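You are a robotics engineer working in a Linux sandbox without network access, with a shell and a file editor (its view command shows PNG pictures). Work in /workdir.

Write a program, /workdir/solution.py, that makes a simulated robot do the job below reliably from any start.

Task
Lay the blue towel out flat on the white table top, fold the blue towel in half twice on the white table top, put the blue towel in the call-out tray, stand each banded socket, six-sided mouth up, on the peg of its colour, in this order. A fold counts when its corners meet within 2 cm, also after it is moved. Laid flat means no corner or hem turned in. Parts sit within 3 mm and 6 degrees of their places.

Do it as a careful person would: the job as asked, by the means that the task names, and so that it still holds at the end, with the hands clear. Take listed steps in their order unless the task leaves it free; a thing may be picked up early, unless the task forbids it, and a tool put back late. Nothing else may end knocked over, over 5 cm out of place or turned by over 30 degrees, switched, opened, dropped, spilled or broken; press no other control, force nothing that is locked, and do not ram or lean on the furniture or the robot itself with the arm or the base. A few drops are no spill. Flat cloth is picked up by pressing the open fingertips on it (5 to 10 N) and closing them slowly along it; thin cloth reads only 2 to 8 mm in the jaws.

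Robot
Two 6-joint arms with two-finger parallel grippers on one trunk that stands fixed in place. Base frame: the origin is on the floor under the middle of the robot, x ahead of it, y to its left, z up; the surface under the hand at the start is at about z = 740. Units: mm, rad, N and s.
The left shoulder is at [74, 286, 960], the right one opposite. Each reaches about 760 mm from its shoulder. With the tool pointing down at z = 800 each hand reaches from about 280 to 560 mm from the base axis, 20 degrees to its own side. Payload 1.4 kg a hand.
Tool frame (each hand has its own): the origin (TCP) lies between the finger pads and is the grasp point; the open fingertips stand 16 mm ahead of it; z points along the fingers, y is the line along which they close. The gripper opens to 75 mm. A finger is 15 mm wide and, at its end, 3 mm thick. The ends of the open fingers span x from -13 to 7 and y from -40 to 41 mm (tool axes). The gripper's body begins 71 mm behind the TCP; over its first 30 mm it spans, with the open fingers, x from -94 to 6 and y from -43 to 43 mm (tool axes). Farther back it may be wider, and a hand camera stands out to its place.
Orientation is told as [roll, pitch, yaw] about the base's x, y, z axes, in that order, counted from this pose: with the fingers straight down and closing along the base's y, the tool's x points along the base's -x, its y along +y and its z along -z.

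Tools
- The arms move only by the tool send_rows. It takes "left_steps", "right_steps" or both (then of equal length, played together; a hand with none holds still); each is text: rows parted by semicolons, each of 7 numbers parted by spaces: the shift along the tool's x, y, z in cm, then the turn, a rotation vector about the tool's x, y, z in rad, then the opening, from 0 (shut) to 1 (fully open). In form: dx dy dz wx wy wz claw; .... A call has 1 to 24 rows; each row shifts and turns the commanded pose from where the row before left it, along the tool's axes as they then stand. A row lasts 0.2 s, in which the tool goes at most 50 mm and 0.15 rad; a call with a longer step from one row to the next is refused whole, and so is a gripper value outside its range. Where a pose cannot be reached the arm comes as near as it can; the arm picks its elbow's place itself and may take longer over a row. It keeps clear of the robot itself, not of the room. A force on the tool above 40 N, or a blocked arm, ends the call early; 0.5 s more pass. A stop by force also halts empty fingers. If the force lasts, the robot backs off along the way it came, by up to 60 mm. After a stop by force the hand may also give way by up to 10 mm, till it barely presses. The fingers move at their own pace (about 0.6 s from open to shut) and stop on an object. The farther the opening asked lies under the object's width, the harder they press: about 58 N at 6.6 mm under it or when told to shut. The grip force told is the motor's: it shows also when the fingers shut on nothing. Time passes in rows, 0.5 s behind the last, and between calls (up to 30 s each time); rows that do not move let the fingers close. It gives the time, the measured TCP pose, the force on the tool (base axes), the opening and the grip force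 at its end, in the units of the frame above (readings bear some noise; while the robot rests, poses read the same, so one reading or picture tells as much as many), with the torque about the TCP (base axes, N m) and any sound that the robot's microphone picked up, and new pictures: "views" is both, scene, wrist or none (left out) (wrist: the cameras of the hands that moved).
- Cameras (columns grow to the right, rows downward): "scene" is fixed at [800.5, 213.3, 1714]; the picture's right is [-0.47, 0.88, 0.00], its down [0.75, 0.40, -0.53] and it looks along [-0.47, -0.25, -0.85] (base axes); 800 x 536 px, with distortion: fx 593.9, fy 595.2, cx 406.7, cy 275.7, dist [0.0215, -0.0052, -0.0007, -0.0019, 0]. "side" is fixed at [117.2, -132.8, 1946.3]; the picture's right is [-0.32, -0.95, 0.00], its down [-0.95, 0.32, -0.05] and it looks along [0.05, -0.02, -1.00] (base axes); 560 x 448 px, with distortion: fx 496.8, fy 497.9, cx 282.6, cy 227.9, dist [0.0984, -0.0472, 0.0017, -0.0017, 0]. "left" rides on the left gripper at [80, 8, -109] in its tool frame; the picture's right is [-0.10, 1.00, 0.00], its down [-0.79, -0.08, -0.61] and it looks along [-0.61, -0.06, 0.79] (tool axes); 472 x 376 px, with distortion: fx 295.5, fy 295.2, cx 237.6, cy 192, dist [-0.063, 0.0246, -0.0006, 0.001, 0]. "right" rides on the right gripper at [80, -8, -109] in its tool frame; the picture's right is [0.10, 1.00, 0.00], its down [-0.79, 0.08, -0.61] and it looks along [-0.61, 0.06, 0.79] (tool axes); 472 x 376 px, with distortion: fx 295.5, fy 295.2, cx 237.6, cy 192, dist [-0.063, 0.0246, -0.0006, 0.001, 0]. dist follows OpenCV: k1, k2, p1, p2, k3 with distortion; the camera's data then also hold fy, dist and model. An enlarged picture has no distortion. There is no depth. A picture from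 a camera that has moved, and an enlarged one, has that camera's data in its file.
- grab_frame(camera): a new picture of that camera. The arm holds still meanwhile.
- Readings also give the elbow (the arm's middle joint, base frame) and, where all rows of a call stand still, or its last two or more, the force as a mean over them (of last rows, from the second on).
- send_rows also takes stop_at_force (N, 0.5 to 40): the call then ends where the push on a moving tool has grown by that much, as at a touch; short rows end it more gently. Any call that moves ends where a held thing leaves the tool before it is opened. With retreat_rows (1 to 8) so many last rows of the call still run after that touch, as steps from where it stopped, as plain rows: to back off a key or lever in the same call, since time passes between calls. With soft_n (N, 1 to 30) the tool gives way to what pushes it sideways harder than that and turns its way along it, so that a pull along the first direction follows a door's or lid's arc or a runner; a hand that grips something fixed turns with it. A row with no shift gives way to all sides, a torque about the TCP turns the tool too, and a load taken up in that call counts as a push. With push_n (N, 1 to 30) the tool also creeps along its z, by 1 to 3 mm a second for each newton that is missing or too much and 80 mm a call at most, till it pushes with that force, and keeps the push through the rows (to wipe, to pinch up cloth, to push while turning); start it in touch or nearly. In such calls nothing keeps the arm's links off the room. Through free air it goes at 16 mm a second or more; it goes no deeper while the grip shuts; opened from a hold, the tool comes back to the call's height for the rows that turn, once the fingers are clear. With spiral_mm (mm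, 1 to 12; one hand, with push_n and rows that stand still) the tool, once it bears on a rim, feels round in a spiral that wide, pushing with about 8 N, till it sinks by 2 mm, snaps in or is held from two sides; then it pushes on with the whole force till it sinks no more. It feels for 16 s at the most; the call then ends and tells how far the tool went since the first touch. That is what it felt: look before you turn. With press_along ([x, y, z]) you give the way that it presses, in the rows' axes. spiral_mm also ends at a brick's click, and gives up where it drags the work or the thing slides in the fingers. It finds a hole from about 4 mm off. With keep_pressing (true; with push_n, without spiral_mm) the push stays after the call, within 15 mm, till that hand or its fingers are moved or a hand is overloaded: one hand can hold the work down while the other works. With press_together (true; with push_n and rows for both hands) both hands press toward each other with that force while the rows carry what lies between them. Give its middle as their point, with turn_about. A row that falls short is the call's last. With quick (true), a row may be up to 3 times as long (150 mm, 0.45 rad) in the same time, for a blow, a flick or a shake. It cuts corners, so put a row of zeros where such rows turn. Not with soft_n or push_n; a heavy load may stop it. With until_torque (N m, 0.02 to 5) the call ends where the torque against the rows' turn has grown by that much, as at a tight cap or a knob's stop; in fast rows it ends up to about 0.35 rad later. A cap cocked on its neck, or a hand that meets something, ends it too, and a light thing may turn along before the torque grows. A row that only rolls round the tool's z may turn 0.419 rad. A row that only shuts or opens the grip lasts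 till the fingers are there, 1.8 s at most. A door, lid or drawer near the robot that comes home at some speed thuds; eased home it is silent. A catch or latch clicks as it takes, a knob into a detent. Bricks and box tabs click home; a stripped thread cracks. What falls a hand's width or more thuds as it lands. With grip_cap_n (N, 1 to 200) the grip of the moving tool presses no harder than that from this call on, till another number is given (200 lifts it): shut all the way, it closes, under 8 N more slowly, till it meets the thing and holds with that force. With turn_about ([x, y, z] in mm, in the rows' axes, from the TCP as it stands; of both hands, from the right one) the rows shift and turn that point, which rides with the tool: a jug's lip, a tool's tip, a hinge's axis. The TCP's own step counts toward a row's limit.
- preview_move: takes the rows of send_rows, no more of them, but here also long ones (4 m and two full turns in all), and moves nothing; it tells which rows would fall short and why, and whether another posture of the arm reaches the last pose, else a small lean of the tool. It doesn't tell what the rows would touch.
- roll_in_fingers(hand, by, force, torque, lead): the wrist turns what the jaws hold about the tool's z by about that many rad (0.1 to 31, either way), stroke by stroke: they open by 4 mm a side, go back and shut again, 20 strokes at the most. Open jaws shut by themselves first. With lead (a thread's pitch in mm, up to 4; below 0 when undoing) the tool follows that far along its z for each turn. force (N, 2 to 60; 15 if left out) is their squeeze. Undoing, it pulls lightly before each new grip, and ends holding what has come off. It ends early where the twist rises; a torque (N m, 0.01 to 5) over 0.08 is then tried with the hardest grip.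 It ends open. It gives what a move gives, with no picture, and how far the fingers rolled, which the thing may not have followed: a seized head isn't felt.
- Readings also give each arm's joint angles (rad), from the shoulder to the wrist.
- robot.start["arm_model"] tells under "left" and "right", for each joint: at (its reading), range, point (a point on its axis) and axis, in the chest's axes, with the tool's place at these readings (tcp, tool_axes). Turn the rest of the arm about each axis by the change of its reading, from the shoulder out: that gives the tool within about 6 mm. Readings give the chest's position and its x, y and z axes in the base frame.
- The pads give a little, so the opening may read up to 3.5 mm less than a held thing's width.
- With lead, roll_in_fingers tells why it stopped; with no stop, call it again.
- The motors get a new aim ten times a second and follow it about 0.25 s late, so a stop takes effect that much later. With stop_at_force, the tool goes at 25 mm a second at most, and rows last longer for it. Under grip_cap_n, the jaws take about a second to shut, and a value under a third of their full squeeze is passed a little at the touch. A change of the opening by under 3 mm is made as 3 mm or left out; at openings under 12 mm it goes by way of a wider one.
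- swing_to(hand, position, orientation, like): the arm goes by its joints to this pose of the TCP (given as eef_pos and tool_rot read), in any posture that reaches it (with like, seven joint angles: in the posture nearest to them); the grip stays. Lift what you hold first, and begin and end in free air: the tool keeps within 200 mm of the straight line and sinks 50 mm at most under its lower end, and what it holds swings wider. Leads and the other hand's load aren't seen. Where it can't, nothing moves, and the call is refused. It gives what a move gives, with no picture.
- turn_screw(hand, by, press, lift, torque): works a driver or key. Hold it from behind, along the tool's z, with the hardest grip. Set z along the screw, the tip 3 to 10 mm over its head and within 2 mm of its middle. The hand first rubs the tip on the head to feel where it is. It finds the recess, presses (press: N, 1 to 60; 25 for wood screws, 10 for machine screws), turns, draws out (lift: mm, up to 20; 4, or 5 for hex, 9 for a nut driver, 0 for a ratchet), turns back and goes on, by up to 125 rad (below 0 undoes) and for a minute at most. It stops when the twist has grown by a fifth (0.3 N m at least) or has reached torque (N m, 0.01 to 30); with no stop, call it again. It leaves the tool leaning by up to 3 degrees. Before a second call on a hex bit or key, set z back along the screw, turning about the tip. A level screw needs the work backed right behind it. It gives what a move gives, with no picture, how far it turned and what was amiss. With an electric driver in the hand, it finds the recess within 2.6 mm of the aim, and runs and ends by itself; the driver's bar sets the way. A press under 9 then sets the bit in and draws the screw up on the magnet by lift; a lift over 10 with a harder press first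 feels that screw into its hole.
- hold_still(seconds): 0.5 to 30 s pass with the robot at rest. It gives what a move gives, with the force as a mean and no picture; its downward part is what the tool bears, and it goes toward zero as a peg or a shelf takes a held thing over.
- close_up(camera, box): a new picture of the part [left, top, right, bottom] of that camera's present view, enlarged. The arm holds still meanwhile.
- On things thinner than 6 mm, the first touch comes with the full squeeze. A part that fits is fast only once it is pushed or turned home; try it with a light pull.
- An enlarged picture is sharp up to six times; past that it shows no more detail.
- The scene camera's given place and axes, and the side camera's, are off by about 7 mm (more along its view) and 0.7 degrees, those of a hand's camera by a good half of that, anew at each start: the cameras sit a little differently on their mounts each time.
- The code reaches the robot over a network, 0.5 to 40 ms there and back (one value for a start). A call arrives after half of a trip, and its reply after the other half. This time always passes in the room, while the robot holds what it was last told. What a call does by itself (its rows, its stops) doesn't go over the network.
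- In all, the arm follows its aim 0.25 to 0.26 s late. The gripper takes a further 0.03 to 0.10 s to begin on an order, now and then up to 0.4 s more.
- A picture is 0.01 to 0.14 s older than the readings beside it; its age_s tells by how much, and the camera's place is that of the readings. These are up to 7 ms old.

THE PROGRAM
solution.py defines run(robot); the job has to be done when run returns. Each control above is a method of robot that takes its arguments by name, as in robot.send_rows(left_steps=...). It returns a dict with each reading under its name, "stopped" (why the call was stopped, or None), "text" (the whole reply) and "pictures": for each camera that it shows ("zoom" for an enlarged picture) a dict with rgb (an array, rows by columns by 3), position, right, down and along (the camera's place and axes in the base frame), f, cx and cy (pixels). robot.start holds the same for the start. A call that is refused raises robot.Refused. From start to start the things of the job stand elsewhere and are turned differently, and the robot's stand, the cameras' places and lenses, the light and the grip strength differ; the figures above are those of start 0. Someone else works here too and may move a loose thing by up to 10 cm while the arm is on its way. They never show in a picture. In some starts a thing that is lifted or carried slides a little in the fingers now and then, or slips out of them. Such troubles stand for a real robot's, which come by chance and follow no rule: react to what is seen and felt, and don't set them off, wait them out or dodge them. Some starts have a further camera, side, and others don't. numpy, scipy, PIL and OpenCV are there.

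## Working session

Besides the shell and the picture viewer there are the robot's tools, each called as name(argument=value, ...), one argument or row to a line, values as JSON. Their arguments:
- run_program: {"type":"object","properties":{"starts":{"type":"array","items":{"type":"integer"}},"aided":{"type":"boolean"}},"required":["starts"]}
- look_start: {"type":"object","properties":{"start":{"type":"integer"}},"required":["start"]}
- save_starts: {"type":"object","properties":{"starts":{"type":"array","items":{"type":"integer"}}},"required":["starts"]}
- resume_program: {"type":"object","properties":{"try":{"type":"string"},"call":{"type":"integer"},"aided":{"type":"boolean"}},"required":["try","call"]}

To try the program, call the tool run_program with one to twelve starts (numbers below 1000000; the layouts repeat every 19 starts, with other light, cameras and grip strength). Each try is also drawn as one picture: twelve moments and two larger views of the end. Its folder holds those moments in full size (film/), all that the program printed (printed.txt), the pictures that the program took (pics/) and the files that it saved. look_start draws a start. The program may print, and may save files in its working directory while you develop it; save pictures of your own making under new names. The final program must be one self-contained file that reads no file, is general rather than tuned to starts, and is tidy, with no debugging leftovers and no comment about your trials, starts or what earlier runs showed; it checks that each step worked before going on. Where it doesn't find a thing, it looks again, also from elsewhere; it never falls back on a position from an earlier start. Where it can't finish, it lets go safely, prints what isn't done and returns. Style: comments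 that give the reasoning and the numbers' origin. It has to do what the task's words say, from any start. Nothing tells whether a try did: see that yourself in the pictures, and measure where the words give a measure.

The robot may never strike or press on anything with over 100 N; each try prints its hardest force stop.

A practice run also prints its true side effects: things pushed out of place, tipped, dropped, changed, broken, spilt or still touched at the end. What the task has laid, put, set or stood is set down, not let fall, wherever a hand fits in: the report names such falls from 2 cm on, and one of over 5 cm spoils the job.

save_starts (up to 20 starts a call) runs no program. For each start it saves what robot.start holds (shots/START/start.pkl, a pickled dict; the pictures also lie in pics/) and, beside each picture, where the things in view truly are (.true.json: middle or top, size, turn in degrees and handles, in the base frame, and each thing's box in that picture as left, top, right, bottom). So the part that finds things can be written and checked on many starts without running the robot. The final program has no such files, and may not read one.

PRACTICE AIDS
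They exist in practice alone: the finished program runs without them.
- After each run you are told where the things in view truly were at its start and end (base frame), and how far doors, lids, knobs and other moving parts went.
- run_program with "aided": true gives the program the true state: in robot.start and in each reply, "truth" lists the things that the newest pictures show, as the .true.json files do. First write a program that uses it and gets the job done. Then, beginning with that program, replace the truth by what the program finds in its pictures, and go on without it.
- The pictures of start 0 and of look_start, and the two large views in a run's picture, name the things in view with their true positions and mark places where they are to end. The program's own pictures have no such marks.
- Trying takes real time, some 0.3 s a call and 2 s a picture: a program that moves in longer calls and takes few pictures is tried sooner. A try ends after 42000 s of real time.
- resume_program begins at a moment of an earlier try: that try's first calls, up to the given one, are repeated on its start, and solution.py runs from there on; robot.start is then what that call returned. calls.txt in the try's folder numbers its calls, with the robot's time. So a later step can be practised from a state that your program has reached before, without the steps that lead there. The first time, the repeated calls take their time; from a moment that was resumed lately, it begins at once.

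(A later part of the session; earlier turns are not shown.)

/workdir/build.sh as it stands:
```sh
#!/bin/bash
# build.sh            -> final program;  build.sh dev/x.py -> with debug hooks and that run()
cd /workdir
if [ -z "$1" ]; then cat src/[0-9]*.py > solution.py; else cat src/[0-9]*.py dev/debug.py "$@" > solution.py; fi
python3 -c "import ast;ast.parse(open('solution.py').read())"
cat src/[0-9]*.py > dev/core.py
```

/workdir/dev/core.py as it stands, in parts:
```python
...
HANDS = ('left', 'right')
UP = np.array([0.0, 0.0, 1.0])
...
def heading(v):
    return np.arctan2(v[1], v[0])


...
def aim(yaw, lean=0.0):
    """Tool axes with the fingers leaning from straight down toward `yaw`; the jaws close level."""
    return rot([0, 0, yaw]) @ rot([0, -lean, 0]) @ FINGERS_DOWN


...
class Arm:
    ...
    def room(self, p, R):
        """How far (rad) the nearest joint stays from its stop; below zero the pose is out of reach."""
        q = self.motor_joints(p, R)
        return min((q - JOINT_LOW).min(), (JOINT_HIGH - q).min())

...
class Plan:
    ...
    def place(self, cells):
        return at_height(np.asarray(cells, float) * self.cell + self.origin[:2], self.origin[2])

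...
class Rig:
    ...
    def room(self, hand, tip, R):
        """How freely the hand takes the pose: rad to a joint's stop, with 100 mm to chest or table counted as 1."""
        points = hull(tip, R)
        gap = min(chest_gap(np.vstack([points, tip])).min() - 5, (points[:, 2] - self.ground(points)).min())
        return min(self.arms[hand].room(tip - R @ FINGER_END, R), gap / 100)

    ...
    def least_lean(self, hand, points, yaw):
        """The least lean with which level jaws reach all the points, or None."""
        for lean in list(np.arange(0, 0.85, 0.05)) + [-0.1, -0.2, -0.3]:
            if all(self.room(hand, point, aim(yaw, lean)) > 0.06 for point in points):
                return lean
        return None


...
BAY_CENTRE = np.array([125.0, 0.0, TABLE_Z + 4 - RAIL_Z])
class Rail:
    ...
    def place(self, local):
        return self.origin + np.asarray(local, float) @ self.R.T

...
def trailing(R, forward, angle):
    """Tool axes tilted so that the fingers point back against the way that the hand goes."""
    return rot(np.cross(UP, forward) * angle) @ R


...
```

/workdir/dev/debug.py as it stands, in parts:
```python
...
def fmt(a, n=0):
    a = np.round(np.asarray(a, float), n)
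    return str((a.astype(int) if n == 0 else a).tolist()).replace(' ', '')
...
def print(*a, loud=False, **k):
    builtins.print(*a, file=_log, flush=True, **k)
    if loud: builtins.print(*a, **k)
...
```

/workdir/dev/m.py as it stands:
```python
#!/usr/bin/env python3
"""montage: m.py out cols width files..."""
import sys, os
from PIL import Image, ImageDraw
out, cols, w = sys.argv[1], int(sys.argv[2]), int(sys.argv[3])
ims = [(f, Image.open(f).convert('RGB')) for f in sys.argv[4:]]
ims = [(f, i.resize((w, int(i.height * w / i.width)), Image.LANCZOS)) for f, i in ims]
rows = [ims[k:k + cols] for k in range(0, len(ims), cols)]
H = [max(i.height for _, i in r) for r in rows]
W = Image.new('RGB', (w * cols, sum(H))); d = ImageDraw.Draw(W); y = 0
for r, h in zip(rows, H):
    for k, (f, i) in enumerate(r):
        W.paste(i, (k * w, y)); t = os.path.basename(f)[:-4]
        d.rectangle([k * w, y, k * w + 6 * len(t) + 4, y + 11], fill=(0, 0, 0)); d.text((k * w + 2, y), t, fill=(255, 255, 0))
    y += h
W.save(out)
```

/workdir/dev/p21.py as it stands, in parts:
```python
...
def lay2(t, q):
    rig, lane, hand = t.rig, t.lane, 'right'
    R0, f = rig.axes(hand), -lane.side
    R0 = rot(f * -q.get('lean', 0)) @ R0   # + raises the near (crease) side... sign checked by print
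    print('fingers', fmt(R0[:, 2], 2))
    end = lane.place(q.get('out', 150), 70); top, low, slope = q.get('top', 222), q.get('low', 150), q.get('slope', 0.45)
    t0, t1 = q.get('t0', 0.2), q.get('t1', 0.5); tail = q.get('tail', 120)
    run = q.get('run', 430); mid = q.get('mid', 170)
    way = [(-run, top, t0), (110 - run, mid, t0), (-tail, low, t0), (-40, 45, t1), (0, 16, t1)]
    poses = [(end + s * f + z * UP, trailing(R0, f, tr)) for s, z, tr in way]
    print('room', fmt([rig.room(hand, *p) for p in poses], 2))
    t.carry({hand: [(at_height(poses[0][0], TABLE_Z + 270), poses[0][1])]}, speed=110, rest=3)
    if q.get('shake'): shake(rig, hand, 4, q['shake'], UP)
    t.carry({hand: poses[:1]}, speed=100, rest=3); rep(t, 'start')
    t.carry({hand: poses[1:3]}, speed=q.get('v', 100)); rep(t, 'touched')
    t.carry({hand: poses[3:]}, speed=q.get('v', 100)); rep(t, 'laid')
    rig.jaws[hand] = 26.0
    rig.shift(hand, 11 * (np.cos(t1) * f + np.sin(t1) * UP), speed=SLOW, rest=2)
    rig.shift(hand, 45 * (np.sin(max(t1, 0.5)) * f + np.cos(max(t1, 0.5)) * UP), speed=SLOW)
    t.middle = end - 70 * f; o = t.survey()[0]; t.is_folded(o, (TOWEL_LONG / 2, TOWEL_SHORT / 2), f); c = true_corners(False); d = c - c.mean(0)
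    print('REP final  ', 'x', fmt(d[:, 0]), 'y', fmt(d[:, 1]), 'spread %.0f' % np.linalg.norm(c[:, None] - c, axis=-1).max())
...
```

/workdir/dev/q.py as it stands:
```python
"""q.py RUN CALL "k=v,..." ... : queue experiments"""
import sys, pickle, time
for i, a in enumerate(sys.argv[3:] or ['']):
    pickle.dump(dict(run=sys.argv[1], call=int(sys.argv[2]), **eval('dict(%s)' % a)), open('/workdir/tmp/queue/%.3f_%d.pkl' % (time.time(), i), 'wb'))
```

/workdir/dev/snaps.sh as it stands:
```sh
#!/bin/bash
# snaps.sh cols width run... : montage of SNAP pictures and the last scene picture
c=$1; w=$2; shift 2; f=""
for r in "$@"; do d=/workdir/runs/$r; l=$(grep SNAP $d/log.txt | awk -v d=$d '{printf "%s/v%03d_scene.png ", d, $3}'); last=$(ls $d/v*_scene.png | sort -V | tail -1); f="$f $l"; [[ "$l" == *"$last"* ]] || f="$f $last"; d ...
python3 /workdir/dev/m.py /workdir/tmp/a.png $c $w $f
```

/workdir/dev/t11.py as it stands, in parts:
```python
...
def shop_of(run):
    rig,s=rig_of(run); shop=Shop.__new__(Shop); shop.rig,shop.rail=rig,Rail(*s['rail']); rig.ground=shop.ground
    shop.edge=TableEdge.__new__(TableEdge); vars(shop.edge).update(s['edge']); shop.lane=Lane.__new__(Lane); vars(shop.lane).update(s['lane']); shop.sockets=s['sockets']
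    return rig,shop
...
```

```bash
cd /workdir && cat src/40_rail.py && cat dev/p13.py dev/p16.py dev/p19.py dev/off.py
```

```text
# ----------------------------------------------------------------------------------------------
# The tray's peg rail, and calibration on it
# ----------------------------------------------------------------------------------------------

# The rail's frame: origin on the middle disc, x toward the tray's bay, y toward the red end.
# Its measures (mm) and colours were taken from close-ups of the tray.
COLOURS = ('red', 'blue', 'green', 'yellow', 'purple', 'orange', 'white', 'black', 'pink')
DISC_RGB = np.array([(220, 70, 60), (80, 130, 220), (70, 190, 110), (240, 225, 110), (160, 110, 215),
                     (235, 140, 80), (240, 240, 240), (60, 60, 62), (235, 130, 205)], float)
RAIL_GREY = 115.0
RAIL_Z = TABLE_Z + 14.0
PEG_PITCH, PEG_RADIUS, PEG_HEIGHT, DISC_RADIUS = 35.1, 4.5, 14.0, 14.45
STRIP_NEAR, STRIP_FAR = -20.7, -37.0  # the white strip with the numbers
PEGS = np.array([[0.0, (4 - k) * PEG_PITCH, 0.0] for k in range(9)])
TRAY_X, TRAY_Y = (-44.0, 226.0), 165.0
BAY_CENTRE = np.array([125.0, 0.0, TABLE_Z + 4 - RAIL_Z])


class Rail:
    def __init__(self, x, y, yaw):
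        self.origin, self.yaw = np.array([x, y, RAIL_Z]), yaw
        self.R = rot([0, 0, yaw])

    def place(self, local):
        return self.origin + np.asarray(local, float) @ self.R.T

    def local(self, points):
        return (np.asarray(points, float) - self.origin) @ self.R

    def tray_gap(self, points):
        """Distance of points from the tray, on the table."""
        x, y, _ = np.moveaxis(self.local(points), -1, 0)
        return np.hypot(np.maximum(np.maximum(TRAY_X[0] - x, x - TRAY_X[1]), 0), np.maximum(np.abs(y) - TRAY_Y, 0))

    def covers(self, points):
        """Which points lie on the rail, whose blue and purple discs could pass for cloth."""
        x, y, _ = np.moveaxis(self.local(points), -1, 0)
        return (np.abs(x) < 28) & (np.abs(y) < TRAY_Y - 25)

    def seen_from(self, view):
        """The view with its pose told in the rail's frame."""
        return View(view.picture, self.local(view.p), self.R.T @ view.R)


def chroma(rgb):
    r, g, b = np.moveaxis(rgb, -1, 0)
    return np.stack([r - g, b - g, (r + g + b) / 6], -1).astype(np.float32)


def search_rail(view, around, reach, yaws):
    """Matches a drawing of the rail against the view from above. Returns its score and the rail."""
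    cell = 3.0
    plan = Plan(at_height(around, RAIL_Z), reach + 168, cell)
    seen = chroma(np.nan_to_num(view.sample(plan.points()), nan=RAIL_GREY))
    grid = Plan([0, 0, 0], 168, cell).points()
    best = (-1.0, None)
    for yaw in yaws:
        local = grid @ rot([0, 0, yaw])
        drawn = np.full(local.shape, RAIL_GREY)
        drawn[local[..., 0] < STRIP_NEAR] = 215
        for peg, colour in zip(PEGS, DISC_RGB):
            drawn[dist(local, peg) < DISC_RADIUS] = colour
            drawn[dist(local, peg) < PEG_RADIUS] = 50
        inside = (local[..., 0] > STRIP_FAR) & (local[..., 0] < 20) & (np.abs(local[..., 1]) < 158)
        drawn = chroma(drawn)
        drawn = (drawn - drawn[inside].mean(0)) * inside[..., None]
        score = cv2.matchTemplate(seen, drawn, cv2.TM_CCORR) / (drawn ** 2).sum()
        _, top, _, where = cv2.minMaxLoc(score)
        if top > best[0]:
            best = top, Rail(*plan.place(np.array(where) + 168 / cell)[:2], yaw)
    return best


def rail_outline():
    """Points on the discs' rims and the strip's edge, their normals and the colour step across them."""
    ring = np.array([toward(a) for a in np.linspace(0, 2 * np.pi, 28, endpoint=False)])
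    along = np.arange(-150, 151, 6.0)
    points = [peg + DISC_RADIUS * ring for peg in PEGS] + [np.c_[0 * along + STRIP_NEAR, along, 0 * along]]
    normals = [ring] * 9 + [np.tile([-1.0, 0, 0], (len(along), 1))]
    steps = [np.tile(unit(RAIL_GREY - c), (len(ring), 1)) for c in DISC_RGB] + [np.tile(unit([1, 1, 1]), (len(along), 1))]
    return np.vstack(points), np.vstack(normals), np.vstack(steps)


def peak_of(curves, steps):
    """Place (between samples) and height of each curve's highest point."""
    rows = np.arange(len(curves))
    i = np.clip(curves.argmax(1), 1, len(steps) - 2)
    a, b, c = curves[rows, i - 1], curves[rows, i], curves[rows, i + 1]
    return steps[i] + (steps[1] - steps[0]) * np.clip(0.5 * (a - c) / np.minimum(a - 2 * b + c, -1e-6), -1, 1), b


def fit_rail(view, reaches=(6, 4, 2.5, 1.5), spread=(30, 30, 30, 0.1, 0.1, 0.1)):
    """Refines a view's pose in the rail's frame on the rail's edges.

    Returns the view, its pose's covariance and the number of edge points that fit.
    """
    points, normals, steps = rail_outline()
    zero, spread, total = np.zeros(3), np.array(spread, float), np.zeros(6)
    for reach in reaches:
        across = np.arange(-reach - 1, reach + 1.01, 0.25)
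        profile = (view.sample(points[:, None] + normals[:, None] * across[:, None]) * steps[:, None]).sum(-1)
        slope = np.nan_to_num(ndimage.gaussian_filter1d(profile, 2.5, order=1, axis=1))[:, 4:-4]
        offset, strength = peak_of(slope, across[4:-4])
        ok = (strength > 2.0) & (np.abs(offset) < reach - 0.3)
        found = points[ok] + normals[ok] * offset[ok, None]
        pixels = view.pixels(found)
        tangent = view.pixels(found + 0.5 * np.cross(UP, normals[ok])) - pixels
        normal = tangent[:, ::-1] * [1, -1] / np.maximum(np.linalg.norm(tangent, axis=1, keepdims=True), 1e-9)
        grain = max(0.4, 0.3 * view.focal[0] / np.linalg.norm(view.p))  # 0.4 px, or 0.3 mm if that is more

        def misfit(step):
            off = ((view.moved(step, zero).pixels(points[ok]) - pixels) * normal).sum(1) / grain
            return np.r_[off, (total + step) / spread]

        fit = least_squares(misfit, np.zeros(6), loss='soft_l1' if reach > 3 else 'cauchy', x_scale=spread)
        view, total = view.moved(fit.x, zero), total + fit.x
    return view, np.linalg.inv(fit.jac.T @ fit.jac + np.diag(spread ** -2)), int((np.abs(fit.fun[:-6]) < 1.5).sum())


def find_finger_apexes(views, expected):
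    """The fingers ride with the camera, so their outline is the edge that all of its pictures share."""
    # Outline of the finger on the picture's left, in px from its apex; the other is its mirror image.
    outline = np.array([(-17.7, 20), (-2.5, 1), (-1, 0), (1.5, 0), (3.3, 1), (4.6, 4), (7.2, 20)])
    apexes = []
    for (u, v), mirror in zip(np.round(expected).astype(int), (1, -1)):
        kernel = np.zeros((2, 45 * 8, 45 * 8), np.float32)
        for a, b in zip(outline, outline[1:]):
            outward = unit((b - a)[::-1] * [1, -1]) * [mirror, 1]
            for point in np.linspace(a, b, 8 * int(np.linalg.norm(b - a)), endpoint=False) * [mirror, 1]:
                column, row = np.round(8 * (point + 22.5)).astype(int)
                kernel[:, row, column] += outward * (3 if point[1] < 4 else 1)
        kernel = kernel.reshape(2, 45, 8, 45, 8).sum((2, 4))
        patches = np.log(20.0 + np.array([view.rgb[v - 34:v + 35, u - 34:u + 35].mean(-1) for view in views]))
        slopes = [np.median(ndimage.gaussian_filter(patches, (0, 0.8, 0.8), order), 0) for order in ((0, 0, 1), (0, 1, 0))]
        score = sum(cv2.matchTemplate(s.astype(np.float32), k, cv2.TM_CCORR) for s, k in zip(slopes, kernel))
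        row, column = np.unravel_index(score.argmax(), score.shape)
        steps = np.arange(-12.0, 13)  # the rail alone gives the mount to some 3 mm, or 7 px
        apexes.append([u + peak_of(score[None, row], steps)[0][0], v + peak_of(score.T[None, column], steps)[0][0]])
    return np.array(apexes)


class Calibration:
    """Brings both arms and the fixed cameras into one frame by pictures of the rail."""
    FIXED_SPREAD = np.r_[7.0, 7.0, 10.0, 0.01, 0.01, 0.01]  # in the camera's axes: 7 mm, 0.7 degrees (task)
    # What the arm's model leaves unexplained in one picture: play in the joints, noise of the readings.
    SLACK = np.diag(np.r_[0.7, 0.7, 0.7, 0.004, 0.004, 0.004] ** 2)

    def __init__(self, rig):
        self.rig = rig
        self.rail = None
        self.reported = dict(rig.fixed)
        self.sightings = []
        self.apexes = {}

    def run(self):
        self.rig.park()
        self.rail = self.locate_rail()
        for name in self.rig.fixed:
            corners = self.rail.place([(x, y, 0) for x in (-70, 50) for y in (-190, 190)])
            self.add(name, self.rig.look_at(name, corners))
        for hand in HANDS:
            self.calibrate(hand)

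    def locate_rail(self):
        """Searches the fixed cameras' pictures, then those of the hands from a few places."""
        def views():
            for name in self.rig.fixed:
                yield self.rig.look(name)
            for hand, yaw in (('left', 0.2), ('left', -0.5), ('right', 0.5), ('right', -0.2)):
                self.rig.move({hand: self.rig.way_to(hand, at_height(SHOULDER[hand] + 260 * toward(yaw), 990), aim(yaw, 0.2))})
                yield self.rig.look(hand)
                self.rig.park()

        for view in views():
            score, rail = search_rail(view, [450, 0, 0], 700, np.radians(np.arange(-180, 180, 5)))
            if score > 0.3:
                _, rail = search_rail(view, rail.origin, 30, rail.yaw + np.radians(np.arange(-4, 5)))
                if fit_rail(rail.seen_from(view))[2] > 100:
                    return rail
        raise GiveUp('the tray with its pegs was not found')

    def add(self, name, view):
        """Notes where the view shows the rail, if it shows enough of it."""
        # In a flat view, the wrist's error of up to 8 degrees stretches the rail, so tilts are tried too.
        across = unit(np.cross(self.rail.origin - view.p, UP))
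        tilts = np.arange(-0.15, 0.16, 0.025) if name in HANDS else [0.0]
        tried = [view.moved(np.r_[0, 0, 0, across * tilt], view.p) for tilt in tilts]
        yaws = self.rail.yaw + np.radians(np.arange(-12, 13, 3))
        (score, rail), tilted = max(((search_rail(t, self.rail.origin, 54, yaws), t) for t in tried), key=lambda found: found[0][0])
        fitted, covariance, count = fit_rail(rail.seen_from(tilted), spread=(30, 30, 30, 0.15, 0.15, 0.15))
        if score < 0.2 or count < 150:
            return False
        joints = self.rig.joints(name) if name in HANDS else None
        self.sightings.append((name, joints, fitted, np.linalg.inv(np.linalg.cholesky(4 * covariance + self.SLACK))))
        return True

    def postures(self, hand):
        """Poses that see the rail and differ in each wrist joint and in the arm's stretch."""
        bearing = heading(self.rail.origin - SHOULDER[hand])
        for yaw, lean, tilt, far in ((0.0, 0.1, 0.0, 0), (0.7, 0.0, 0.0, 60), (0.5, 0.55, 0.3, 0), (0.0, 0.75, 0.0, 0),
                                     (-0.5, 0.45, -0.3, 40), (-0.8, -0.1, 0.0, 0), (0.0, -0.25, 0.0, 90),
                                     (0.3, 0.3, -0.25, 100), (-0.3, 0.6, 0.25, 80)):
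            choices = []
            for more in np.arange(0, 0.75, 0.15):
                for turn in (1.0, 0.6, 0.3):
                    R = aim(bearing + yaw * turn, lean + more) @ rot([tilt, 0, 0])
                    sight = R @ unit([-0.4, 0, 0.94])  # through the part of the picture that is clear of the fingers
                    for span in np.arange(250.0, 520, 30):
                        camera = self.rail.origin - sight * (span + far)
                        tip = camera + R @ (FINGER_END - self.rig.arms[hand].mount[0])
                        if min(tip[2], camera[2] - 40) > TABLE_Z + 135 and min(camera[0], tip[0] - 40) > 190 \
                                and self.rig.room(hand, tip, R) > 0.15:
                            choices.append((span + 300 * more - 200 * turn, tip, R))
                            break
            if choices:
                yield min(choices, key=lambda choice: choice[0])[1:]

    def calibrate(self, hand):
        rig, views, good = self.rig, [], 0
        for pose in self.postures(hand):
            rig.move({hand: rig.way_to(hand, *pose)}, speed=240, rest=1)
            views.append(rig.look(hand))
            if self.add(hand, views[-1]):
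                good += 1
                self.solve()
            if good == 7:
                break
        if good < 3:
            raise GiveUp('the %s hand could not be calibrated on the peg rail' % hand)
        lens = View(views[0].picture, *rig.arms[hand].camera_in_tool())
        self.apexes[hand] = find_finger_apexes(views, lens.pixels(FINGER_APEX))
        self.solve()
        rig.park([hand])

    def fixed_pose(self, name, error):
        view = self.reported[name]
        return view.p + view.R @ error[:3], view.R @ rot(error[3:])

    def solve(self):
        arms, names = self.rig.arms, list(self.reported)
        usual = np.r_[self.rail.origin[:2], self.rail.yaw, Arm.USUAL, Arm.USUAL, np.zeros(6 * len(names))]
        spread = np.r_[100, 100, 0.3, Arm.SPREAD, Arm.SPREAD, np.tile(self.FIXED_SPREAD, len(names))]

        def unpack(x):
            parts = np.split(usual + x * spread, np.cumsum([3, 18, 18] + [6] * len(names))[:-1])
            return Rail(*parts[0]), dict(zip(HANDS + tuple(names), parts[1:]))

        def misfit(x):
            rail, errors = unpack(x)
            out = [x]
            for name, joints, fitted, weight in self.sightings:
                p, R = arms[name].camera_pose(joints, errors[name]) if name in HANDS else self.fixed_pose(name, errors[name])
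                Q = rail.R.T @ R @ fitted.R.T
                off = weight @ np.r_[rail.local(p) - Q @ fitted.p, cv2.Rodrigues(Q)[0].ravel()]
                out.append(off / (1 + (off @ off) / 25) ** 0.25)  # a false sighting must not rule the fit
            for hand, apexes in self.apexes.items():
                lens = View(self.rig.lenses[hand].picture, *arms[hand].camera_in_tool(errors[hand]))
                off = (lens.pixels(FINGER_APEX) - apexes) / 0.8
                out.append((off / (1 + (off * off).sum(1, keepdims=True) / 9) ** 0.25).ravel())
            return np.concatenate(out)

        self.rail, errors = unpack(least_squares(misfit, np.zeros(len(usual)), max_nfev=15).x)
        for hand in HANDS:
            arms[hand].error = errors[hand]
        for name in names:
            self.rig.fixed[name] = View(self.reported[name].picture, *self.fixed_pose(name, errors[name]))
def run(robot):
    rig = Rig(robot); cal = Calibration(rig); Dbg.verbose = False
    cal.run(); shop = Shop(rig, cal); shop.sockets = true_sockets()
    shop.lane = Lane(shop.rail, shop.edge, shop.sockets.values())
    save_state(rig, cal, edge=vars(shop.edge), lane=vars(shop.lane), sockets=shop.sockets); print('calibrated at', Dbg.n)
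    print('edge', fmt(shop.rail.local(shop.edge.point)), fmt(shop.rail.R.T @ shop.edge.inward, 2), 'lane', fmt(shop.lane.origin), fmt(shop.lane.out, 2))
    Dbg.verbose = True
    t = Towel(shop)
    global_survey = t.survey; count = [0]
    def limited(**k):
        o = global_survey(**k); count[0] += 1
        if k.get('park', True) and rig.reply['clock'] > 400: t.lies_flat(o); raise GiveUp('time')
        return o
    t.survey = limited
    try: t.lay_out(); print('FLAT at', rig.reply['clock'], loud=True)
    except GiveUp as e: print(e, loud=True)
def folds(t, o, k=1):
    if k <= 1:
        ok = t.fold_lengthwise(o); print('fold1', ok); o = t.survey()[0]; t.is_folded(o, (TOWEL_LONG, TOWEL_SHORT / 2), t.lane.side)
        if not ok: return
    f = t.fold_across(o); print('fold2', f)
    if f is None: return
    o = t.survey()[0]; t.is_folded(o, (TOWEL_LONG / 2, TOWEL_SHORT / 2), f)
    c = true_corners(False)
    if np.linalg.norm(c[:, None] - c, axis=-1).max() > 45 or Q.get('notray'): return
    print('tray', t.put_in_tray(o, f)); o = t.survey()[0]; t.is_folded(o, (TOWEL_LONG / 2, TOWEL_SHORT / 2), t.shop.rail.R[:, 1])
def run(robot):
    rig, shop, q = restore(robot); t = Towel(shop)
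    o = t.survey()[0]
    folds(t, o, q.get('stage', 1))
def run(robot):
    rig, shop, q = restore(robot); t = Towel(shop); lane = shop.lane; hand = 'right'
    o = t.survey()[0]; c0 = true_corners(False)
    box = o.rectangle(lane.side); along = unit(box[1] + box[2] - box[0] - box[3]); out = np.cross(UP, along)
    opening, force, R = q['o'], q['f'], aim(heading(out), 0)
    spot = box.mean(0) + q.get('a', 0) * out
    view = t.hover(hand, spot, R, 180); spot = o.as_seen(spot, view, lambda p: rig.clear_of_fingers(hand, view, p))
    rig.jaws[hand] = opening
    for height, speed in ((45, 150), (16, SLOW), (9, SLOW)): rig.go(hand, at_height(spot, TABLE_Z + height), R, speed=speed)
    rig.set_jaws(hand, [opening] * 8, **t.pressing([hand], force))
    t.slide_jaws([hand], q.get('shut', 0), 0 * out, force)
    def report(what):
        snap(t, what); c = true_corners(False); tip = rig.tip(hand); d = c - tip
        print('REP', what, 'o%.1f g%.0f' % (rig.opening(hand), rig.reply[hand + '_gripper_force']), 'along', fmt((c - c0) @ along if what != 'hang' else d @ along), 'out', fmt(d @ out), 'down', fmt(-d[:, 2]), 'spread %.0f' % np.linalg.norm(c[:, None] - c, axis=-1).max())
    report('closed'); tip = rig.tip(hand)
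    rig.go(hand, tip + 60 * UP, R, speed=q.get('v', 100)); report('low')
    rig.go(hand, tip + 240 * UP, R, speed=q.get('v', 100), rest=4); report('hang')
import sys, pickle, glob, json
sys.path.insert(0, '/workdir/dev')
from core import *
np.set_printoptions(suppress=True, linewidth=200, precision=1)
def fmt(a, n=0):
    a = np.round(np.asarray(a, float), n)
    return str((a.astype(int) if n == 0 else a).tolist()).replace(' ', '')
def views(run):
    out = {}
    for d in pickle.load(open('/workdir/runs/%s/views.pkl' % run, 'rb')):
        pic = dict(d['pic']); im = cv2.imread('/workdir/runs/%s/v%03d_%s.png' % (run, d['n'], d['name']))
        if im is None: continue
        pic['rgb'] = im[..., ::-1].copy()
        v = View(pic, d['p'], d['R']); v.d = d; v.name = d['name']; v.n = d['n']; out[d['n']] = v
    return out
def start(n): return pickle.load(open('/workdir/shots/%d/start.pkl' % n, 'rb'))
def save(name, rgb): cv2.imwrite('/workdir/tmp/' + name, np.clip(np.nan_to_num(rgb), 0, 255).astype(np.uint8)[..., ::-1])
```

```bash
cd /workdir && sed -i "s/q.get('run', 430)/q.get('length', 430)/" dev/p21.py && ./build.sh dev/p21.py && python3 dev/q.py 035_start11 162 "lean=0" "lean=0.3,top=232,mid=172,low=145" "lean=0.3,top=232,mid=185,low=150,v=200" && ls tmp/queue | grep -v done
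```

```text
1798794657.613_0.pkl
1798794657.613_1.pkl
1798794657.613_2.pkl
```

resume_program(
  try="035_start11",
  call=162,
  aided=true,
)

```text
start 11: the program ran to its end; ended at 319 s after 12 calls; force stops 0; side effects: none; picture: runs/048_start11/film.png
truly, at the start (base frame, mm): blue towel middle [380.0, 81.0, 762.0], its own corners [[442.0, 212.0, 750.0], [391.0, 98.0, 741.0], [326.0, -54.0, 742.0], [319.0, 144.0, 741.0]], 26% lying open; white table top top [500.0, -170.0, 740.0], turned 90.0 degrees; call-out tray top [479.0, 380.0, 744.0], turned -90.0 degrees; red banded socket middle [186.0, 226.0, 755.0], turned 98.0 degrees; blue banded socket middle [188.0, 301.0, 755.0], turned -37.0 degrees; green banded socket middle [267.0, 415.0, 755.0], turned -116.0 degrees; yellow banded socket middle [253.0, 507.0, 755.0], turned -16.0 degrees; purple banded socket middle [233.0, 207.0, 755.0], turned -58.0 degrees; orange banded socket middle [184.0, 567.0, 755.0], turned -99.0 degrees; white banded socket middle [208.0, 497.0, 755.0], turned -42.0 degrees; black banded socket middle [271.0, 333.0, 755.0], turned -57.0 degrees; pink banded socket middle [261.0, 458.0, 755.0], turned -102.0 degrees; call-out tray middle [445.0, 380.0, 754.0], turned -90.0 degrees
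truly, at the end (base frame, mm): blue towel middle [335.0, -161.0, 748.0], its own corners [[408.0, -245.0, 741.0], [408.0, -257.0, 741.0], [415.0, -261.0, 742.0], [416.0, -257.0, 743.0]], 26% lying open; white table top top [500.0, -170.0, 740.0], turned 90.0 degrees; call-out tray top [479.0, 380.0, 744.0], turned -90.0 degrees; red banded socket middle [186.0, 226.0, 755.0], turned 98.0 degrees; blue banded socket middle [188.0, 301.0, 755.0], turned -37.0 degrees; green banded socket middle [267.0, 415.0, 755.0], turned -116.0 degrees; yellow banded socket middle [253.0, 507.0, 755.0], turned -16.0 degrees; purple banded socket middle [233.0, 207.0, 755.0], turned -58.0 degrees; orange banded socket middle [184.0, 567.0, 755.0], turned -99.0 degrees; white banded socket middle [208.0, 497.0, 755.0], turned -42.0 degrees; black banded socket middle [271.0, 333.0, 755.0], turned -57.0 degrees; pink banded socket middle [261.0, 458.0, 755.0], turned -102.0 degrees; guide plate middle [276.0, 725.0, 748.0], turned -90.0 degrees; folded orange t-shirt middle [371.0, -739.0, 769.0], turned -89.0 degrees; folded orange t-shirt middle [388.0, -734.0, 749.0], turned -91.0 degrees
EXP {'run': '035_start11', 'call': 162, 'lean': 0}
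```

resume_program(
  try="035_start11",
  call=162,
  aided=true,
)

```text
start 11: the program ran to its end; ended at 319 s after 12 calls; force stops 0; side effects: none; picture: runs/049_start11/film.png
truly, at the start (base frame, mm): blue towel middle [380.0, 81.0, 762.0], its own corners [[442.0, 212.0, 750.0], [391.0, 98.0, 741.0], [326.0, -54.0, 742.0], [319.0, 144.0, 741.0]], 26% lying open; white table top top [500.0, -170.0, 740.0], turned 90.0 degrees; call-out tray top [479.0, 380.0, 744.0], turned -90.0 degrees; red banded socket middle [186.0, 226.0, 755.0], turned 98.0 degrees; blue banded socket middle [188.0, 301.0, 755.0], turned -37.0 degrees; green banded socket middle [267.0, 415.0, 755.0], turned -116.0 degrees; yellow banded socket middle [253.0, 507.0, 755.0], turned -16.0 degrees; purple banded socket middle [233.0, 207.0, 755.0], turned -58.0 degrees; orange banded socket middle [184.0, 567.0, 755.0], turned -99.0 degrees; white banded socket middle [208.0, 497.0, 755.0], turned -42.0 degrees; black banded socket middle [271.0, 333.0, 755.0], turned -57.0 degrees; pink banded socket middle [261.0, 458.0, 755.0], turned -102.0 degrees; call-out tray middle [445.0, 380.0, 754.0], turned -90.0 degrees
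truly, at the end (base frame, mm): blue towel middle [352.0, -165.0, 747.0], its own corners [[460.0, -219.0, 741.0], [442.0, -243.0, 741.0], [446.0, -251.0, 742.0], [444.0, -246.0, 744.0]], 28% lying open; white table top top [500.0, -170.0, 740.0], turned 90.0 degrees; call-out tray top [479.0, 380.0, 744.0], turned -90.0 degrees; red banded socket middle [186.0, 226.0, 755.0], turned 98.0 degrees; blue banded socket middle [188.0, 301.0, 755.0], turned -37.0 degrees; green banded socket middle [267.0, 415.0, 755.0], turned -116.0 degrees; yellow banded socket middle [253.0, 507.0, 755.0], turned -16.0 degrees; purple banded socket middle [233.0, 207.0, 755.0], turned -58.0 degrees; orange banded socket middle [184.0, 567.0, 755.0], turned -99.0 degrees; white banded socket middle [208.0, 497.0, 755.0], turned -42.0 degrees; black banded socket middle [271.0, 333.0, 755.0], turned -57.0 degrees; pink banded socket middle [261.0, 458.0, 755.0], turned -102.0 degrees; guide plate middle [276.0, 725.0, 748.0], turned -90.0 degrees; folded orange t-shirt middle [371.0, -739.0, 769.0], turned -89.0 degrees; folded orange t-shirt middle [388.0, -734.0, 749.0], turned -91.0 degrees
EXP {'run': '035_start11', 'call': 162, 'lean': 0.3, 'top': 232, 'mid': 172, 'low': 145}
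```

resume_program(
  try="035_start11",
  call=162,
  aided=true,
)

```text
start 11: the program ran to its end; ended at 317 s after 12 calls; force stops 0; side effects: none; picture: runs/050_start11/film.png
truly, at the start (base frame, mm): blue towel middle [380.0, 81.0, 762.0], its own corners [[442.0, 212.0, 750.0], [391.0, 98.0, 741.0], [326.0, -54.0, 742.0], [319.0, 144.0, 741.0]], 26% lying open; white table top top [500.0, -170.0, 740.0], turned 90.0 degrees; call-out tray top [479.0, 380.0, 744.0], turned -90.0 degrees; red banded socket middle [186.0, 226.0, 755.0], turned 98.0 degrees; blue banded socket middle [188.0, 301.0, 755.0], turned -37.0 degrees; green banded socket middle [267.0, 415.0, 755.0], turned -116.0 degrees; yellow banded socket middle [253.0, 507.0, 755.0], turned -16.0 degrees; purple banded socket middle [233.0, 207.0, 755.0], turned -58.0 degrees; orange banded socket middle [184.0, 567.0, 755.0], turned -99.0 degrees; white banded socket middle [208.0, 497.0, 755.0], turned -42.0 degrees; black banded socket middle [271.0, 333.0, 755.0], turned -57.0 degrees; pink banded socket middle [261.0, 458.0, 755.0], turned -102.0 degrees; call-out tray middle [445.0, 380.0, 754.0], turned -90.0 degrees
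truly, at the end (base frame, mm): blue towel middle [353.0, -164.0, 745.0], its own corners [[454.0, -230.0, 741.0], [447.0, -238.0, 742.0], [451.0, -244.0, 743.0], [449.0, -240.0, 745.0]], 27% lying open; white table top top [500.0, -170.0, 740.0], turned 90.0 degrees; call-out tray top [479.0, 380.0, 744.0], turned -90.0 degrees; red banded socket middle [186.0, 226.0, 755.0], turned 98.0 degrees; blue banded socket middle [188.0, 301.0, 755.0], turned -37.0 degrees; green banded socket middle [267.0, 415.0, 755.0], turned -116.0 degrees; yellow banded socket middle [253.0, 507.0, 755.0], turned -16.0 degrees; purple banded socket middle [233.0, 207.0, 755.0], turned -58.0 degrees; orange banded socket middle [184.0, 567.0, 755.0], turned -99.0 degrees; white banded socket middle [208.0, 497.0, 755.0], turned -42.0 degrees; black banded socket middle [271.0, 333.0, 755.0], turned -57.0 degrees; pink banded socket middle [261.0, 458.0, 755.0], turned -102.0 degrees; guide plate middle [276.0, 725.0, 748.0], turned -90.0 degrees; folded orange t-shirt middle [371.0, -739.0, 769.0], turned -89.0 degrees; folded orange t-shirt middle [388.0, -734.0, 749.0], turned -91.0 degrees
EXP {'run': '035_start11', 'call': 162, 'lean': 0.3, 'top': 232, 'mid': 185, 'low': 150, 'v': 200}
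```

```bash
cd /workdir && for r in 048 049 050; do echo == $r; grep -E "REP|fingers|room|folded" runs/${r}_start11/log.txt; done; dev/snaps.sh 4 400 048_start11 049_start11 050_start11
```

```text
== 048
fingers [0.01,0.0,-1.0]
room [0.31,0.49,0.41,0.35,0.3]
REP start   x [-5,-1,1,6] y [10,-2,-7,-1] z [-1,-3,-5,9] mean [62,-10,-185] spread 18
REP touched x [-2,-4,3,4] y [11,-2,-7,-3] z [0,0,0,2] mean [55,-98,-149] spread 19
REP laid    x [-3,-4,3,3] y [10,-2,-7,-2] z [-1,-1,0,1] mean [65,-183,-17] spread 18
folded? over [0,6,2,0] blunt [3,4,5,3] area 1.038
REP final   x [-4,-4,3,4] y [10,-2,-6,-2] spread 17
== 049
fingers [0.3,0.0,-0.95]
room [0.59,0.81,0.75,0.54,0.51]
REP start   x [3,1,-1,-2] y [8,-1,-4,-3] z [2,-1,-5,5] mean [103,-2,-169] spread 15
REP touched x [10,-7,-1,-3] y [25,0,-13,-11] z [0,0,0,2] mean [103,-62,-146] spread 39
REP laid    x [12,-6,-2,-4] y [21,-3,-11,-6] z [-1,-1,-1,2] mean [101,-168,-16] spread 35
folded? over [2,9,4,21] blunt [22,8,5,3] area 1.110
REP final   x [12,-6,-2,-4] y [21,-3,-11,-6] spread 35
== 050
fingers [0.3,0.0,-0.95]
room [0.59,0.76,0.73,0.54,0.51]
REP start   x [3,0,-1,-2] y [8,0,-4,-3] z [2,-2,-6,5] mean [103,1,-169] spread 16
REP touched x [5,-4,1,-2] y [8,0,-6,-2] z [-2,-1,0,2] mean [103,-45,-148] spread 15
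REP laid    x [4,-3,0,-1] y [8,1,-6,-2] z [-2,-1,0,2] mean [101,-166,-16] spread 15
folded? over [-1,7,4,9] blunt [10,7,5,2] area 1.068
REP final   x [4,-3,1,-1] y [8,0,-6,-2] spread 14
```

View /workdir/tmp/a.png

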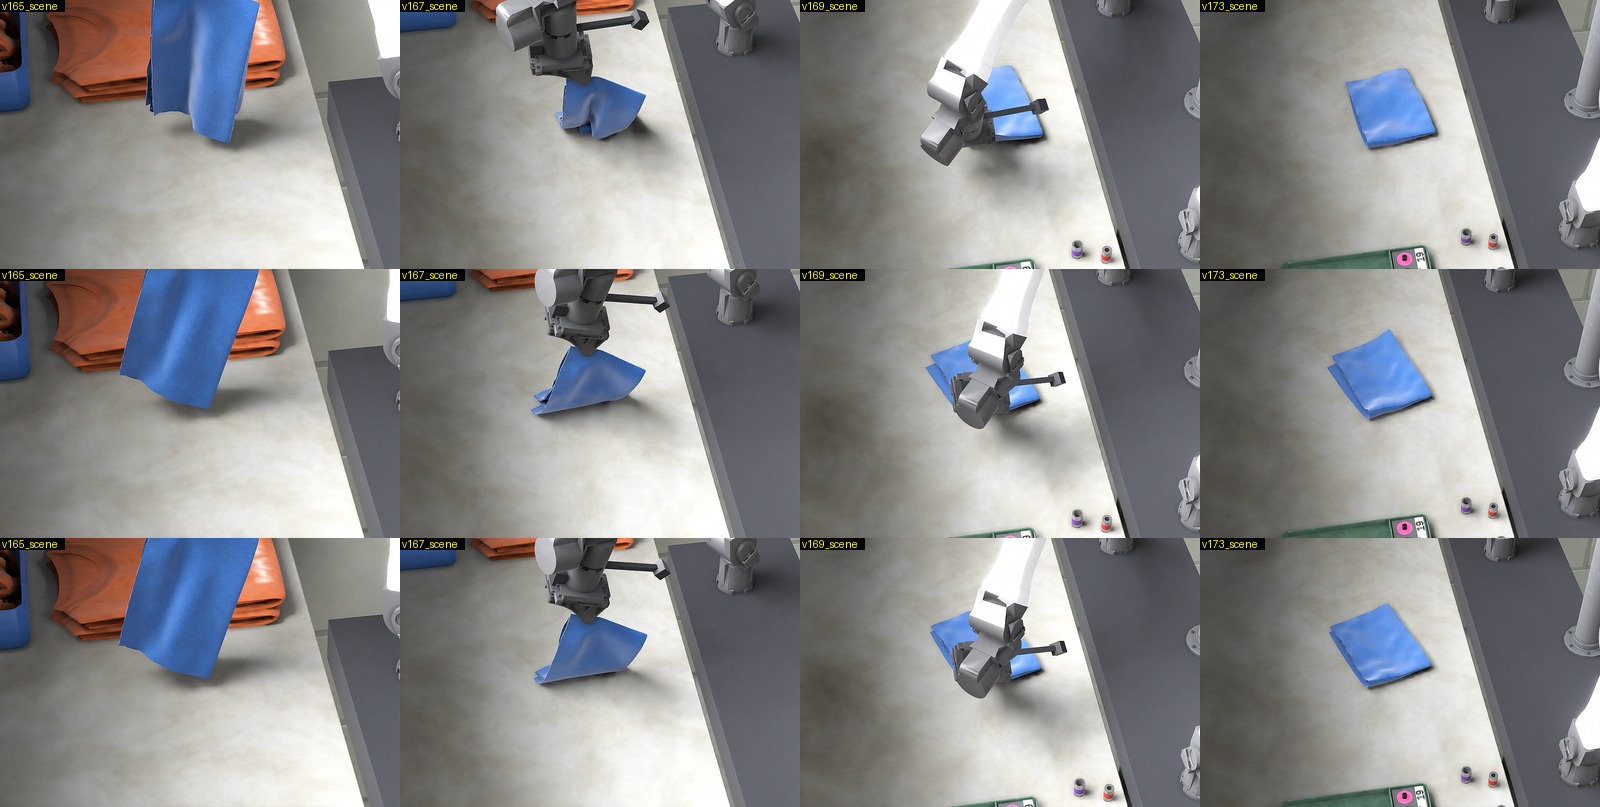

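```bash
cd /workdir
cat dev/t12.py dev/t10.py
```

```text
from t11 import *
import itertools
def pair(rig, c, h, half=50):
    """best room of two hands pinching at c -+ half*h, leaning toward each other"""
    opts = {}
    for hand, s in (('left', 1), ('right', -1)):
        tip = c - s * half * h; o = []
        for lean in np.arange(0.3, 0.86, 0.05):
            for flip in (0, 1):
                R = aim(heading(s * h) + np.pi * flip, -lean if flip else lean)
                r = min(rig.room(hand, tip, R), rig.room(hand, tip + 60 * UP, R))
                if r > 0.04: o.append((r, lean, flip, R, rig.body(hand, tip, R)))
        if not o: return None
        opts[hand] = o
    best = None
    for a in opts['left']:
        for b in opts['right']:
            if a[1] + b[1] < 1.1: continue
            g = np.linalg.norm(a[4][:, None] - b[4], axis=-1).min()
            sc = min(a[0], b[0], (g - 50) / 100)
            if best is None or sc > best[0]: best = (sc, a[1], a[2], b[1], b[2], g)
    return best
if __name__ == '__main__':
  for k in map(int, sys.argv[1:]):
    rig, shop = shop_of('017_start%d' % k); shop.sockets = {}; res = []
    for ang in np.radians(np.arange(-90, 41, 10)):
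        u = toward(ang); h = toward(ang - np.pi / 2); best = None
        for x in range(260, 520, 20):
            for y in range(-460, 140, 20):
                c = np.array([x, y, CLOTH_Z]); pts = np.array([c + a * 216 * u + b * 73.5 * h for a in np.linspace(-1, 1, 9) for b in (-1, 1)])
                if shop.rail.tray_gap(pts).min() < 30 or shop.edge.depth(pts).min() < 15 or shop.edge.depth(pts).max() > 650 or pts[:, 0].min() < 175: continue
                if dist(c - 50 * h, SHOULDER['left']) > 690: continue
                b = pair(rig, c, h)
                if b and (best is None or b[0] > best[0][0]): best = b, c
        if best: print(k, 'u %.0f' % np.degrees(ang), fmt(best[1][:2]), fmt(best[0], 2))
from off import *
def rig_of(run):
    s = pickle.load(open('/workdir/runs/%s/state.pkl' % run, 'rb'))
    rig = Rig.__new__(Rig); rig.arms = {}
    for h in HANDS:
        a = Arm.__new__(Arm); a.hand = h; a.error, a.mount = s['arms'][h]; rig.arms[h] = a
    rig.ground = lambda p: TABLE_Z
    return rig, s
if __name__ == '__main__':
  for run in ['017_start%d' % k for k in (0, 2, 4, 14, 11)]:
    rig, s = rig_of(run)
    for n, v in views(run).items():
        if v.name == 'right' and n > 40:
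            P = v.d['poses']; L, R = (rig.body(h, *P[h]) for h in HANDS)
            D = np.linalg.norm(L[:, None] - R, axis=-1); i, j = np.unravel_index(D.argmin(), D.shape)
            if D.min() < 200: print(run, n, 'L', fmt(P['left'][0]), 'yaw %.1f lean %.1f' % (yaw_of(P['left'][1]), np.arccos(-P['left'][1][2, 2])), 'R', fmt(P['right'][0]), 'yaw %.1f lean %.1f' % (yaw_of(P['right'][1]), np.arccos(-P['right'][1][2, 2])), 'gap %.0f' % D.min(), i, j)
```

```bash
cd /workdir && cat dev/t11.py | head -20; ls runs/027*; grep -vE "^  #" runs/027_start11/log.txt | cut -c1-170 | tail -14; grep -E "^  #" runs/027_start11/log.txt | tail -14 | cut -c1-120
```

```text
from t10 import *
import core; core.Q={}; core.fmt=fmt
def shop_of(run):
    rig,s=rig_of(run); shop=Shop.__new__(Shop); shop.rig,shop.rail=rig,Rail(*s['rail']); rig.ground=shop.ground
    shop.edge=TableEdge.__new__(TableEdge); vars(shop.edge).update(s['edge']); shop.lane=Lane.__new__(Lane); vars(shop.lane).update(s['lane']); shop.sockets=s['sockets']
    return rig,shop
if __name__=='__main__':
  for k in (0,2,3,5,11,17):
    rig,shop=shop_of('017_start%d'%k); t=Towel(shop); rail=shop.rail
    c,end,f,R=min(t.packet_places(0),key=lambda c:c[0]); print(k,'lane',fmt(shop.lane.origin),'cost %.0f'%c,fmt(end),fmt(f,2),'yaw %.1f'%yaw_of(R))
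    bay,onward=rail.place(BAY_CENTRE),-rail.R[:,1]; hand=min(HANDS,key=lambda hand: dist(SHOULDER[hand],bay)+120*(hand=='left'))
    spot=end+15*f
    for turn in (np.pi/2,-np.pi/2):
        lean=rig.least_lean(hand,[spot,spot+120*UP],heading(f)+turn)
        if lean is None: print('   ',hand,'none'); continue
        R=aim(heading(onward)+turn,lean); drop,run=170,200; e=bay+90*onward
        way = [(-run, drop + 70, 0), (-run, drop + 20, 0), (75 - run, drop - 24, 0.3), (-40, 45, 0.9), (0, 16, 1)]
        want=[e+s*onward+u*UP for s,u,_ in way]
        poses=[rig.within_reach(hand,w,trailing(R,onward,p[2]*0.5),0.03) for w,p in zip(want,way)]
        print('   ',hand,'turn %.1f lean %.2f'%(turn,lean),'miss',fmt([p[0]-w for p,w in zip(poses,want)]),fmt([np.arccos(-p[1][2,2]) for p in poses],2),fmt([rig.room(hand,*p) for p in poses],2))
calls.txt
film
film.png
log.txt
pics
printed.txt
solution.py
state.pkl
v168_scene.png
v169_side.png
v171_left.png
v178_scene.png
v180_scene.png
v183_scene.png
v187_scene.png
v188_side.png
views.pkl
EXP {'run': '020_start11', 'call': 167, 'stage': 3}
survey at 169 2
     towel [[396,-239,741],[390,-252,741],[413,-261,741],[403,-264,742]] 0.27 top 767.0 apart ['14', '28']
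flat? short by [208,147,211,146] area 0.259 blunt [4,7,3,4]
carrier left
as_seen [5.895,-3.982,-0.019,0.012] 82 0.91
SNAP pinched 178     towel [[399,-245,741],[393,-258,741],[414,-267,741],[405,-269,742]] 0.23 top 800.0 apart ['14', '26']
SNAP lifted 180     towel [[408,-99,823],[404,-112,817],[424,-123,819],[417,-124,827]] 0.07 top 1036.0 apart ['15', '29']
SNAP laid 183     towel [[549,302,745],[546,291,745],[569,285,745],[560,286,747]] 0.25 top 798.0 apart ['11', '26']
tray True
survey at 188 2
     towel [[549,302,745],[546,290,745],[569,285,745],[560,286,747]] 0.27 top 765.0 apart ['12', '26']
folded? over [10,17,10,5] blunt [6,19,3,2] area 1.119
  #170 t326 r20 l [326,-65,866] F[-3,3,-1] o74.8 g0 
  #172 t328 r3 l [327,-66,785] F[-2,1,2] o66.0 g0 
  #173 t329 r3 l [328,-68,761] F[-2,2,1] o66.0 g0 
  #174 t330 r1 l [328,-67,752] F[-5,5,1] o66.0 g0 
  #175 t332 r8 l [328,-67,741] F[2,-2,9] o65.8 g0 
  #176 t335 r13 l [326,-96,741] F[-2,5,10] o5.3 g11 
  #177 t336 r2 l [331,-98,762] F[2,-3,-1] o4.6 g7 
  #179 t339 r12 l [332,-137,992] F[-5,6,-4] o4.6 g7 
  #181 t344 r24 l [476,313,905] F[-8,-2,-2] o4.6 g7 
  #182 t347 r10 l [477,465,757] F[-5,-3,2] o4.6 g7 
  #184 t348 r3 l [478,477,764] F[-1,-1,2] o29.7 g0 
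  #185 t350 r5 l [477,502,812] F[-2,-2,-2] o29.7 g0 
  #186 t354 r18 l [52,561,948] F[0,5,2] o75.0 g0 
```

```bash
cd /workdir && cat > dev/t14.py <<'E'
from t11 import *
for k in (0,2,3,5,11,17):
    rig,shop=shop_of('017_start%d'%k); rail,lane=shop.rail,shop.lane
    back=rail.R[:,1]; print(k,'lane',fmt(lane.origin),fmt(lane.out,2))
    # fold 2 lay
    f=-lane.side; R0=aim(heading(lane.out)); end=lane.place(150,70)
    print('  fold2 room',fmt([rig.room('right',end+s*f+z*UP,trailing(R0,f,tr)) for s,z,tr in [(-430,270,.2),(-430,240,.2),(-275,170,.2),(-120,150,.2),(-40,45,.5),(0,16,.5)]],2))
    spot=lane.place(120,55)
    for hand in HANDS:
        for turn in (np.pi/2,-np.pi/2):
            lean=rig.least_lean(hand,[spot,spot+120*UP],heading(f)+turn)
            if lean is None: continue
            for extra in (0,0.2):
                R=aim(heading(-back)+turn,lean+extra*(1 if turn<0 else -1)); bay=rail.place(BAY_CENTRE+[-8,0,0]); out=[]
                for t,h in ((120,275),(120,200),(100,200),(80,200),(60,200),(10,153),(-65,45),(-105,16)):
                    ok=[tr for tr in np.arange(0,1.6,0.05) if rig.room(hand,bay+t*back+h*UP,trailing(R,-back,tr))>0.04]
                    out.append('%d:%s'%(t,'%.2f-%.2f'%(ok[0],ok[-1]) if ok else '-'))
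                if any(':-' not in o for o in out): print('   ',hand[0],'turn %.1f lean %.2f+%.1f'%(turn,lean,extra),' '.join(out))
E
cd dev && python3 t14.py
```

```text
0 lane [195,-170,742] [1.0,0.1,0.0]
  fold2 room [-0.36,-0.25,0.45,0.5,0.75,0.73]
    r turn -1.6 lean 0.00+0.0 120:1.20-1.55 120:1.20-1.55 100:1.20-1.55 80:1.25-1.55 60:1.30-1.55 10:1.35-1.55 -65:- -105:-
    r turn -1.6 lean 0.00+0.2 120:1.35-1.55 120:1.35-1.55 100:1.35-1.55 80:1.40-1.55 60:1.40-1.55 10:1.45-1.55 -65:- -105:-
2 lane [205,0,742] [1.0,0.0,0.0]
  fold2 room [0.06,0.19,0.42,0.36,0.3,0.24]
    l turn -1.6 lean 0.00+0.0 120:1.55-1.55 120:1.55-1.55 100:- 80:- 60:- 10:- -65:- -105:-
    r turn -1.6 lean 0.00+0.0 120:- 120:- 100:- 80:- 60:- 10:- -65:1.05-1.20 -105:0.95-1.25
    r turn -1.6 lean 0.00+0.2 120:- 120:- 100:- 80:- 60:- 10:- -65:- -105:1.15-1.20
3 lane [195,-230,742] [1.0,0.1,0.0]
  fold2 room [-0.53,-0.4,0.43,0.55,0.9,0.73]
    r turn -1.6 lean 0.00+0.0 120:1.30-1.55 120:1.15-1.55 100:1.05-1.55 80:0.95-1.55 60:0.85-1.55 10:0.60-1.55 -65:0.20-1.20 -105:0.05-1.25
    r turn -1.6 lean 0.00+0.2 120:1.35-1.55 120:1.25-1.55 100:1.15-1.55 80:1.05-1.55 60:0.95-1.55 10:0.70-1.55 -65:0.30-1.20 -105:0.90-1.20
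5 lane [195,-270,742] [1.0,0.0,0.0]
  fold2 room [-0.66,-0.53,0.38,0.54,0.93,0.73]
    r turn -1.6 lean 0.00+0.0 120:1.15-1.55 120:1.05-1.55 100:0.95-1.55 80:0.90-1.55 60:0.80-1.55 10:0.80-1.55 -65:1.00-1.20 -105:1.10-1.25
    r turn -1.6 lean 0.00+0.2 120:1.30-1.55 120:1.15-1.55 100:1.05-1.55 80:1.00-1.55 60:0.95-1.55 10:1.10-1.55 -65:- -105:-
11 lane [195,0,742] [1.0,0.0,0.0]
  fold2 room [0.1,0.23,0.45,0.39,0.34,0.28]
    r turn -1.6 lean 0.00+0.0 120:- 120:- 100:- 80:- 60:- 10:- -65:1.05-1.20 -105:1.00-1.25
    r turn -1.6 lean 0.00+0.2 120:- 120:- 100:- 80:- 60:- 10:- -65:- -105:1.20-1.20
17 lane [195,-140,742] [1.0,0.0,0.0]
  fold2 room [-0.28,0.03,0.47,0.49,0.67,0.66]
    r turn -1.6 lean 0.00+0.0 120:1.10-1.55 120:1.10-1.55 100:1.15-1.55 80:1.20-1.55 60:1.20-1.55 10:1.30-1.55 -65:- -105:-
    r turn -1.6 lean 0.00+0.2 120:1.30-1.55 120:1.30-1.55 100:1.30-1.55 80:1.35-1.55 60:1.35-1.55 10:1.45-1.55 -65:- -105:-
```

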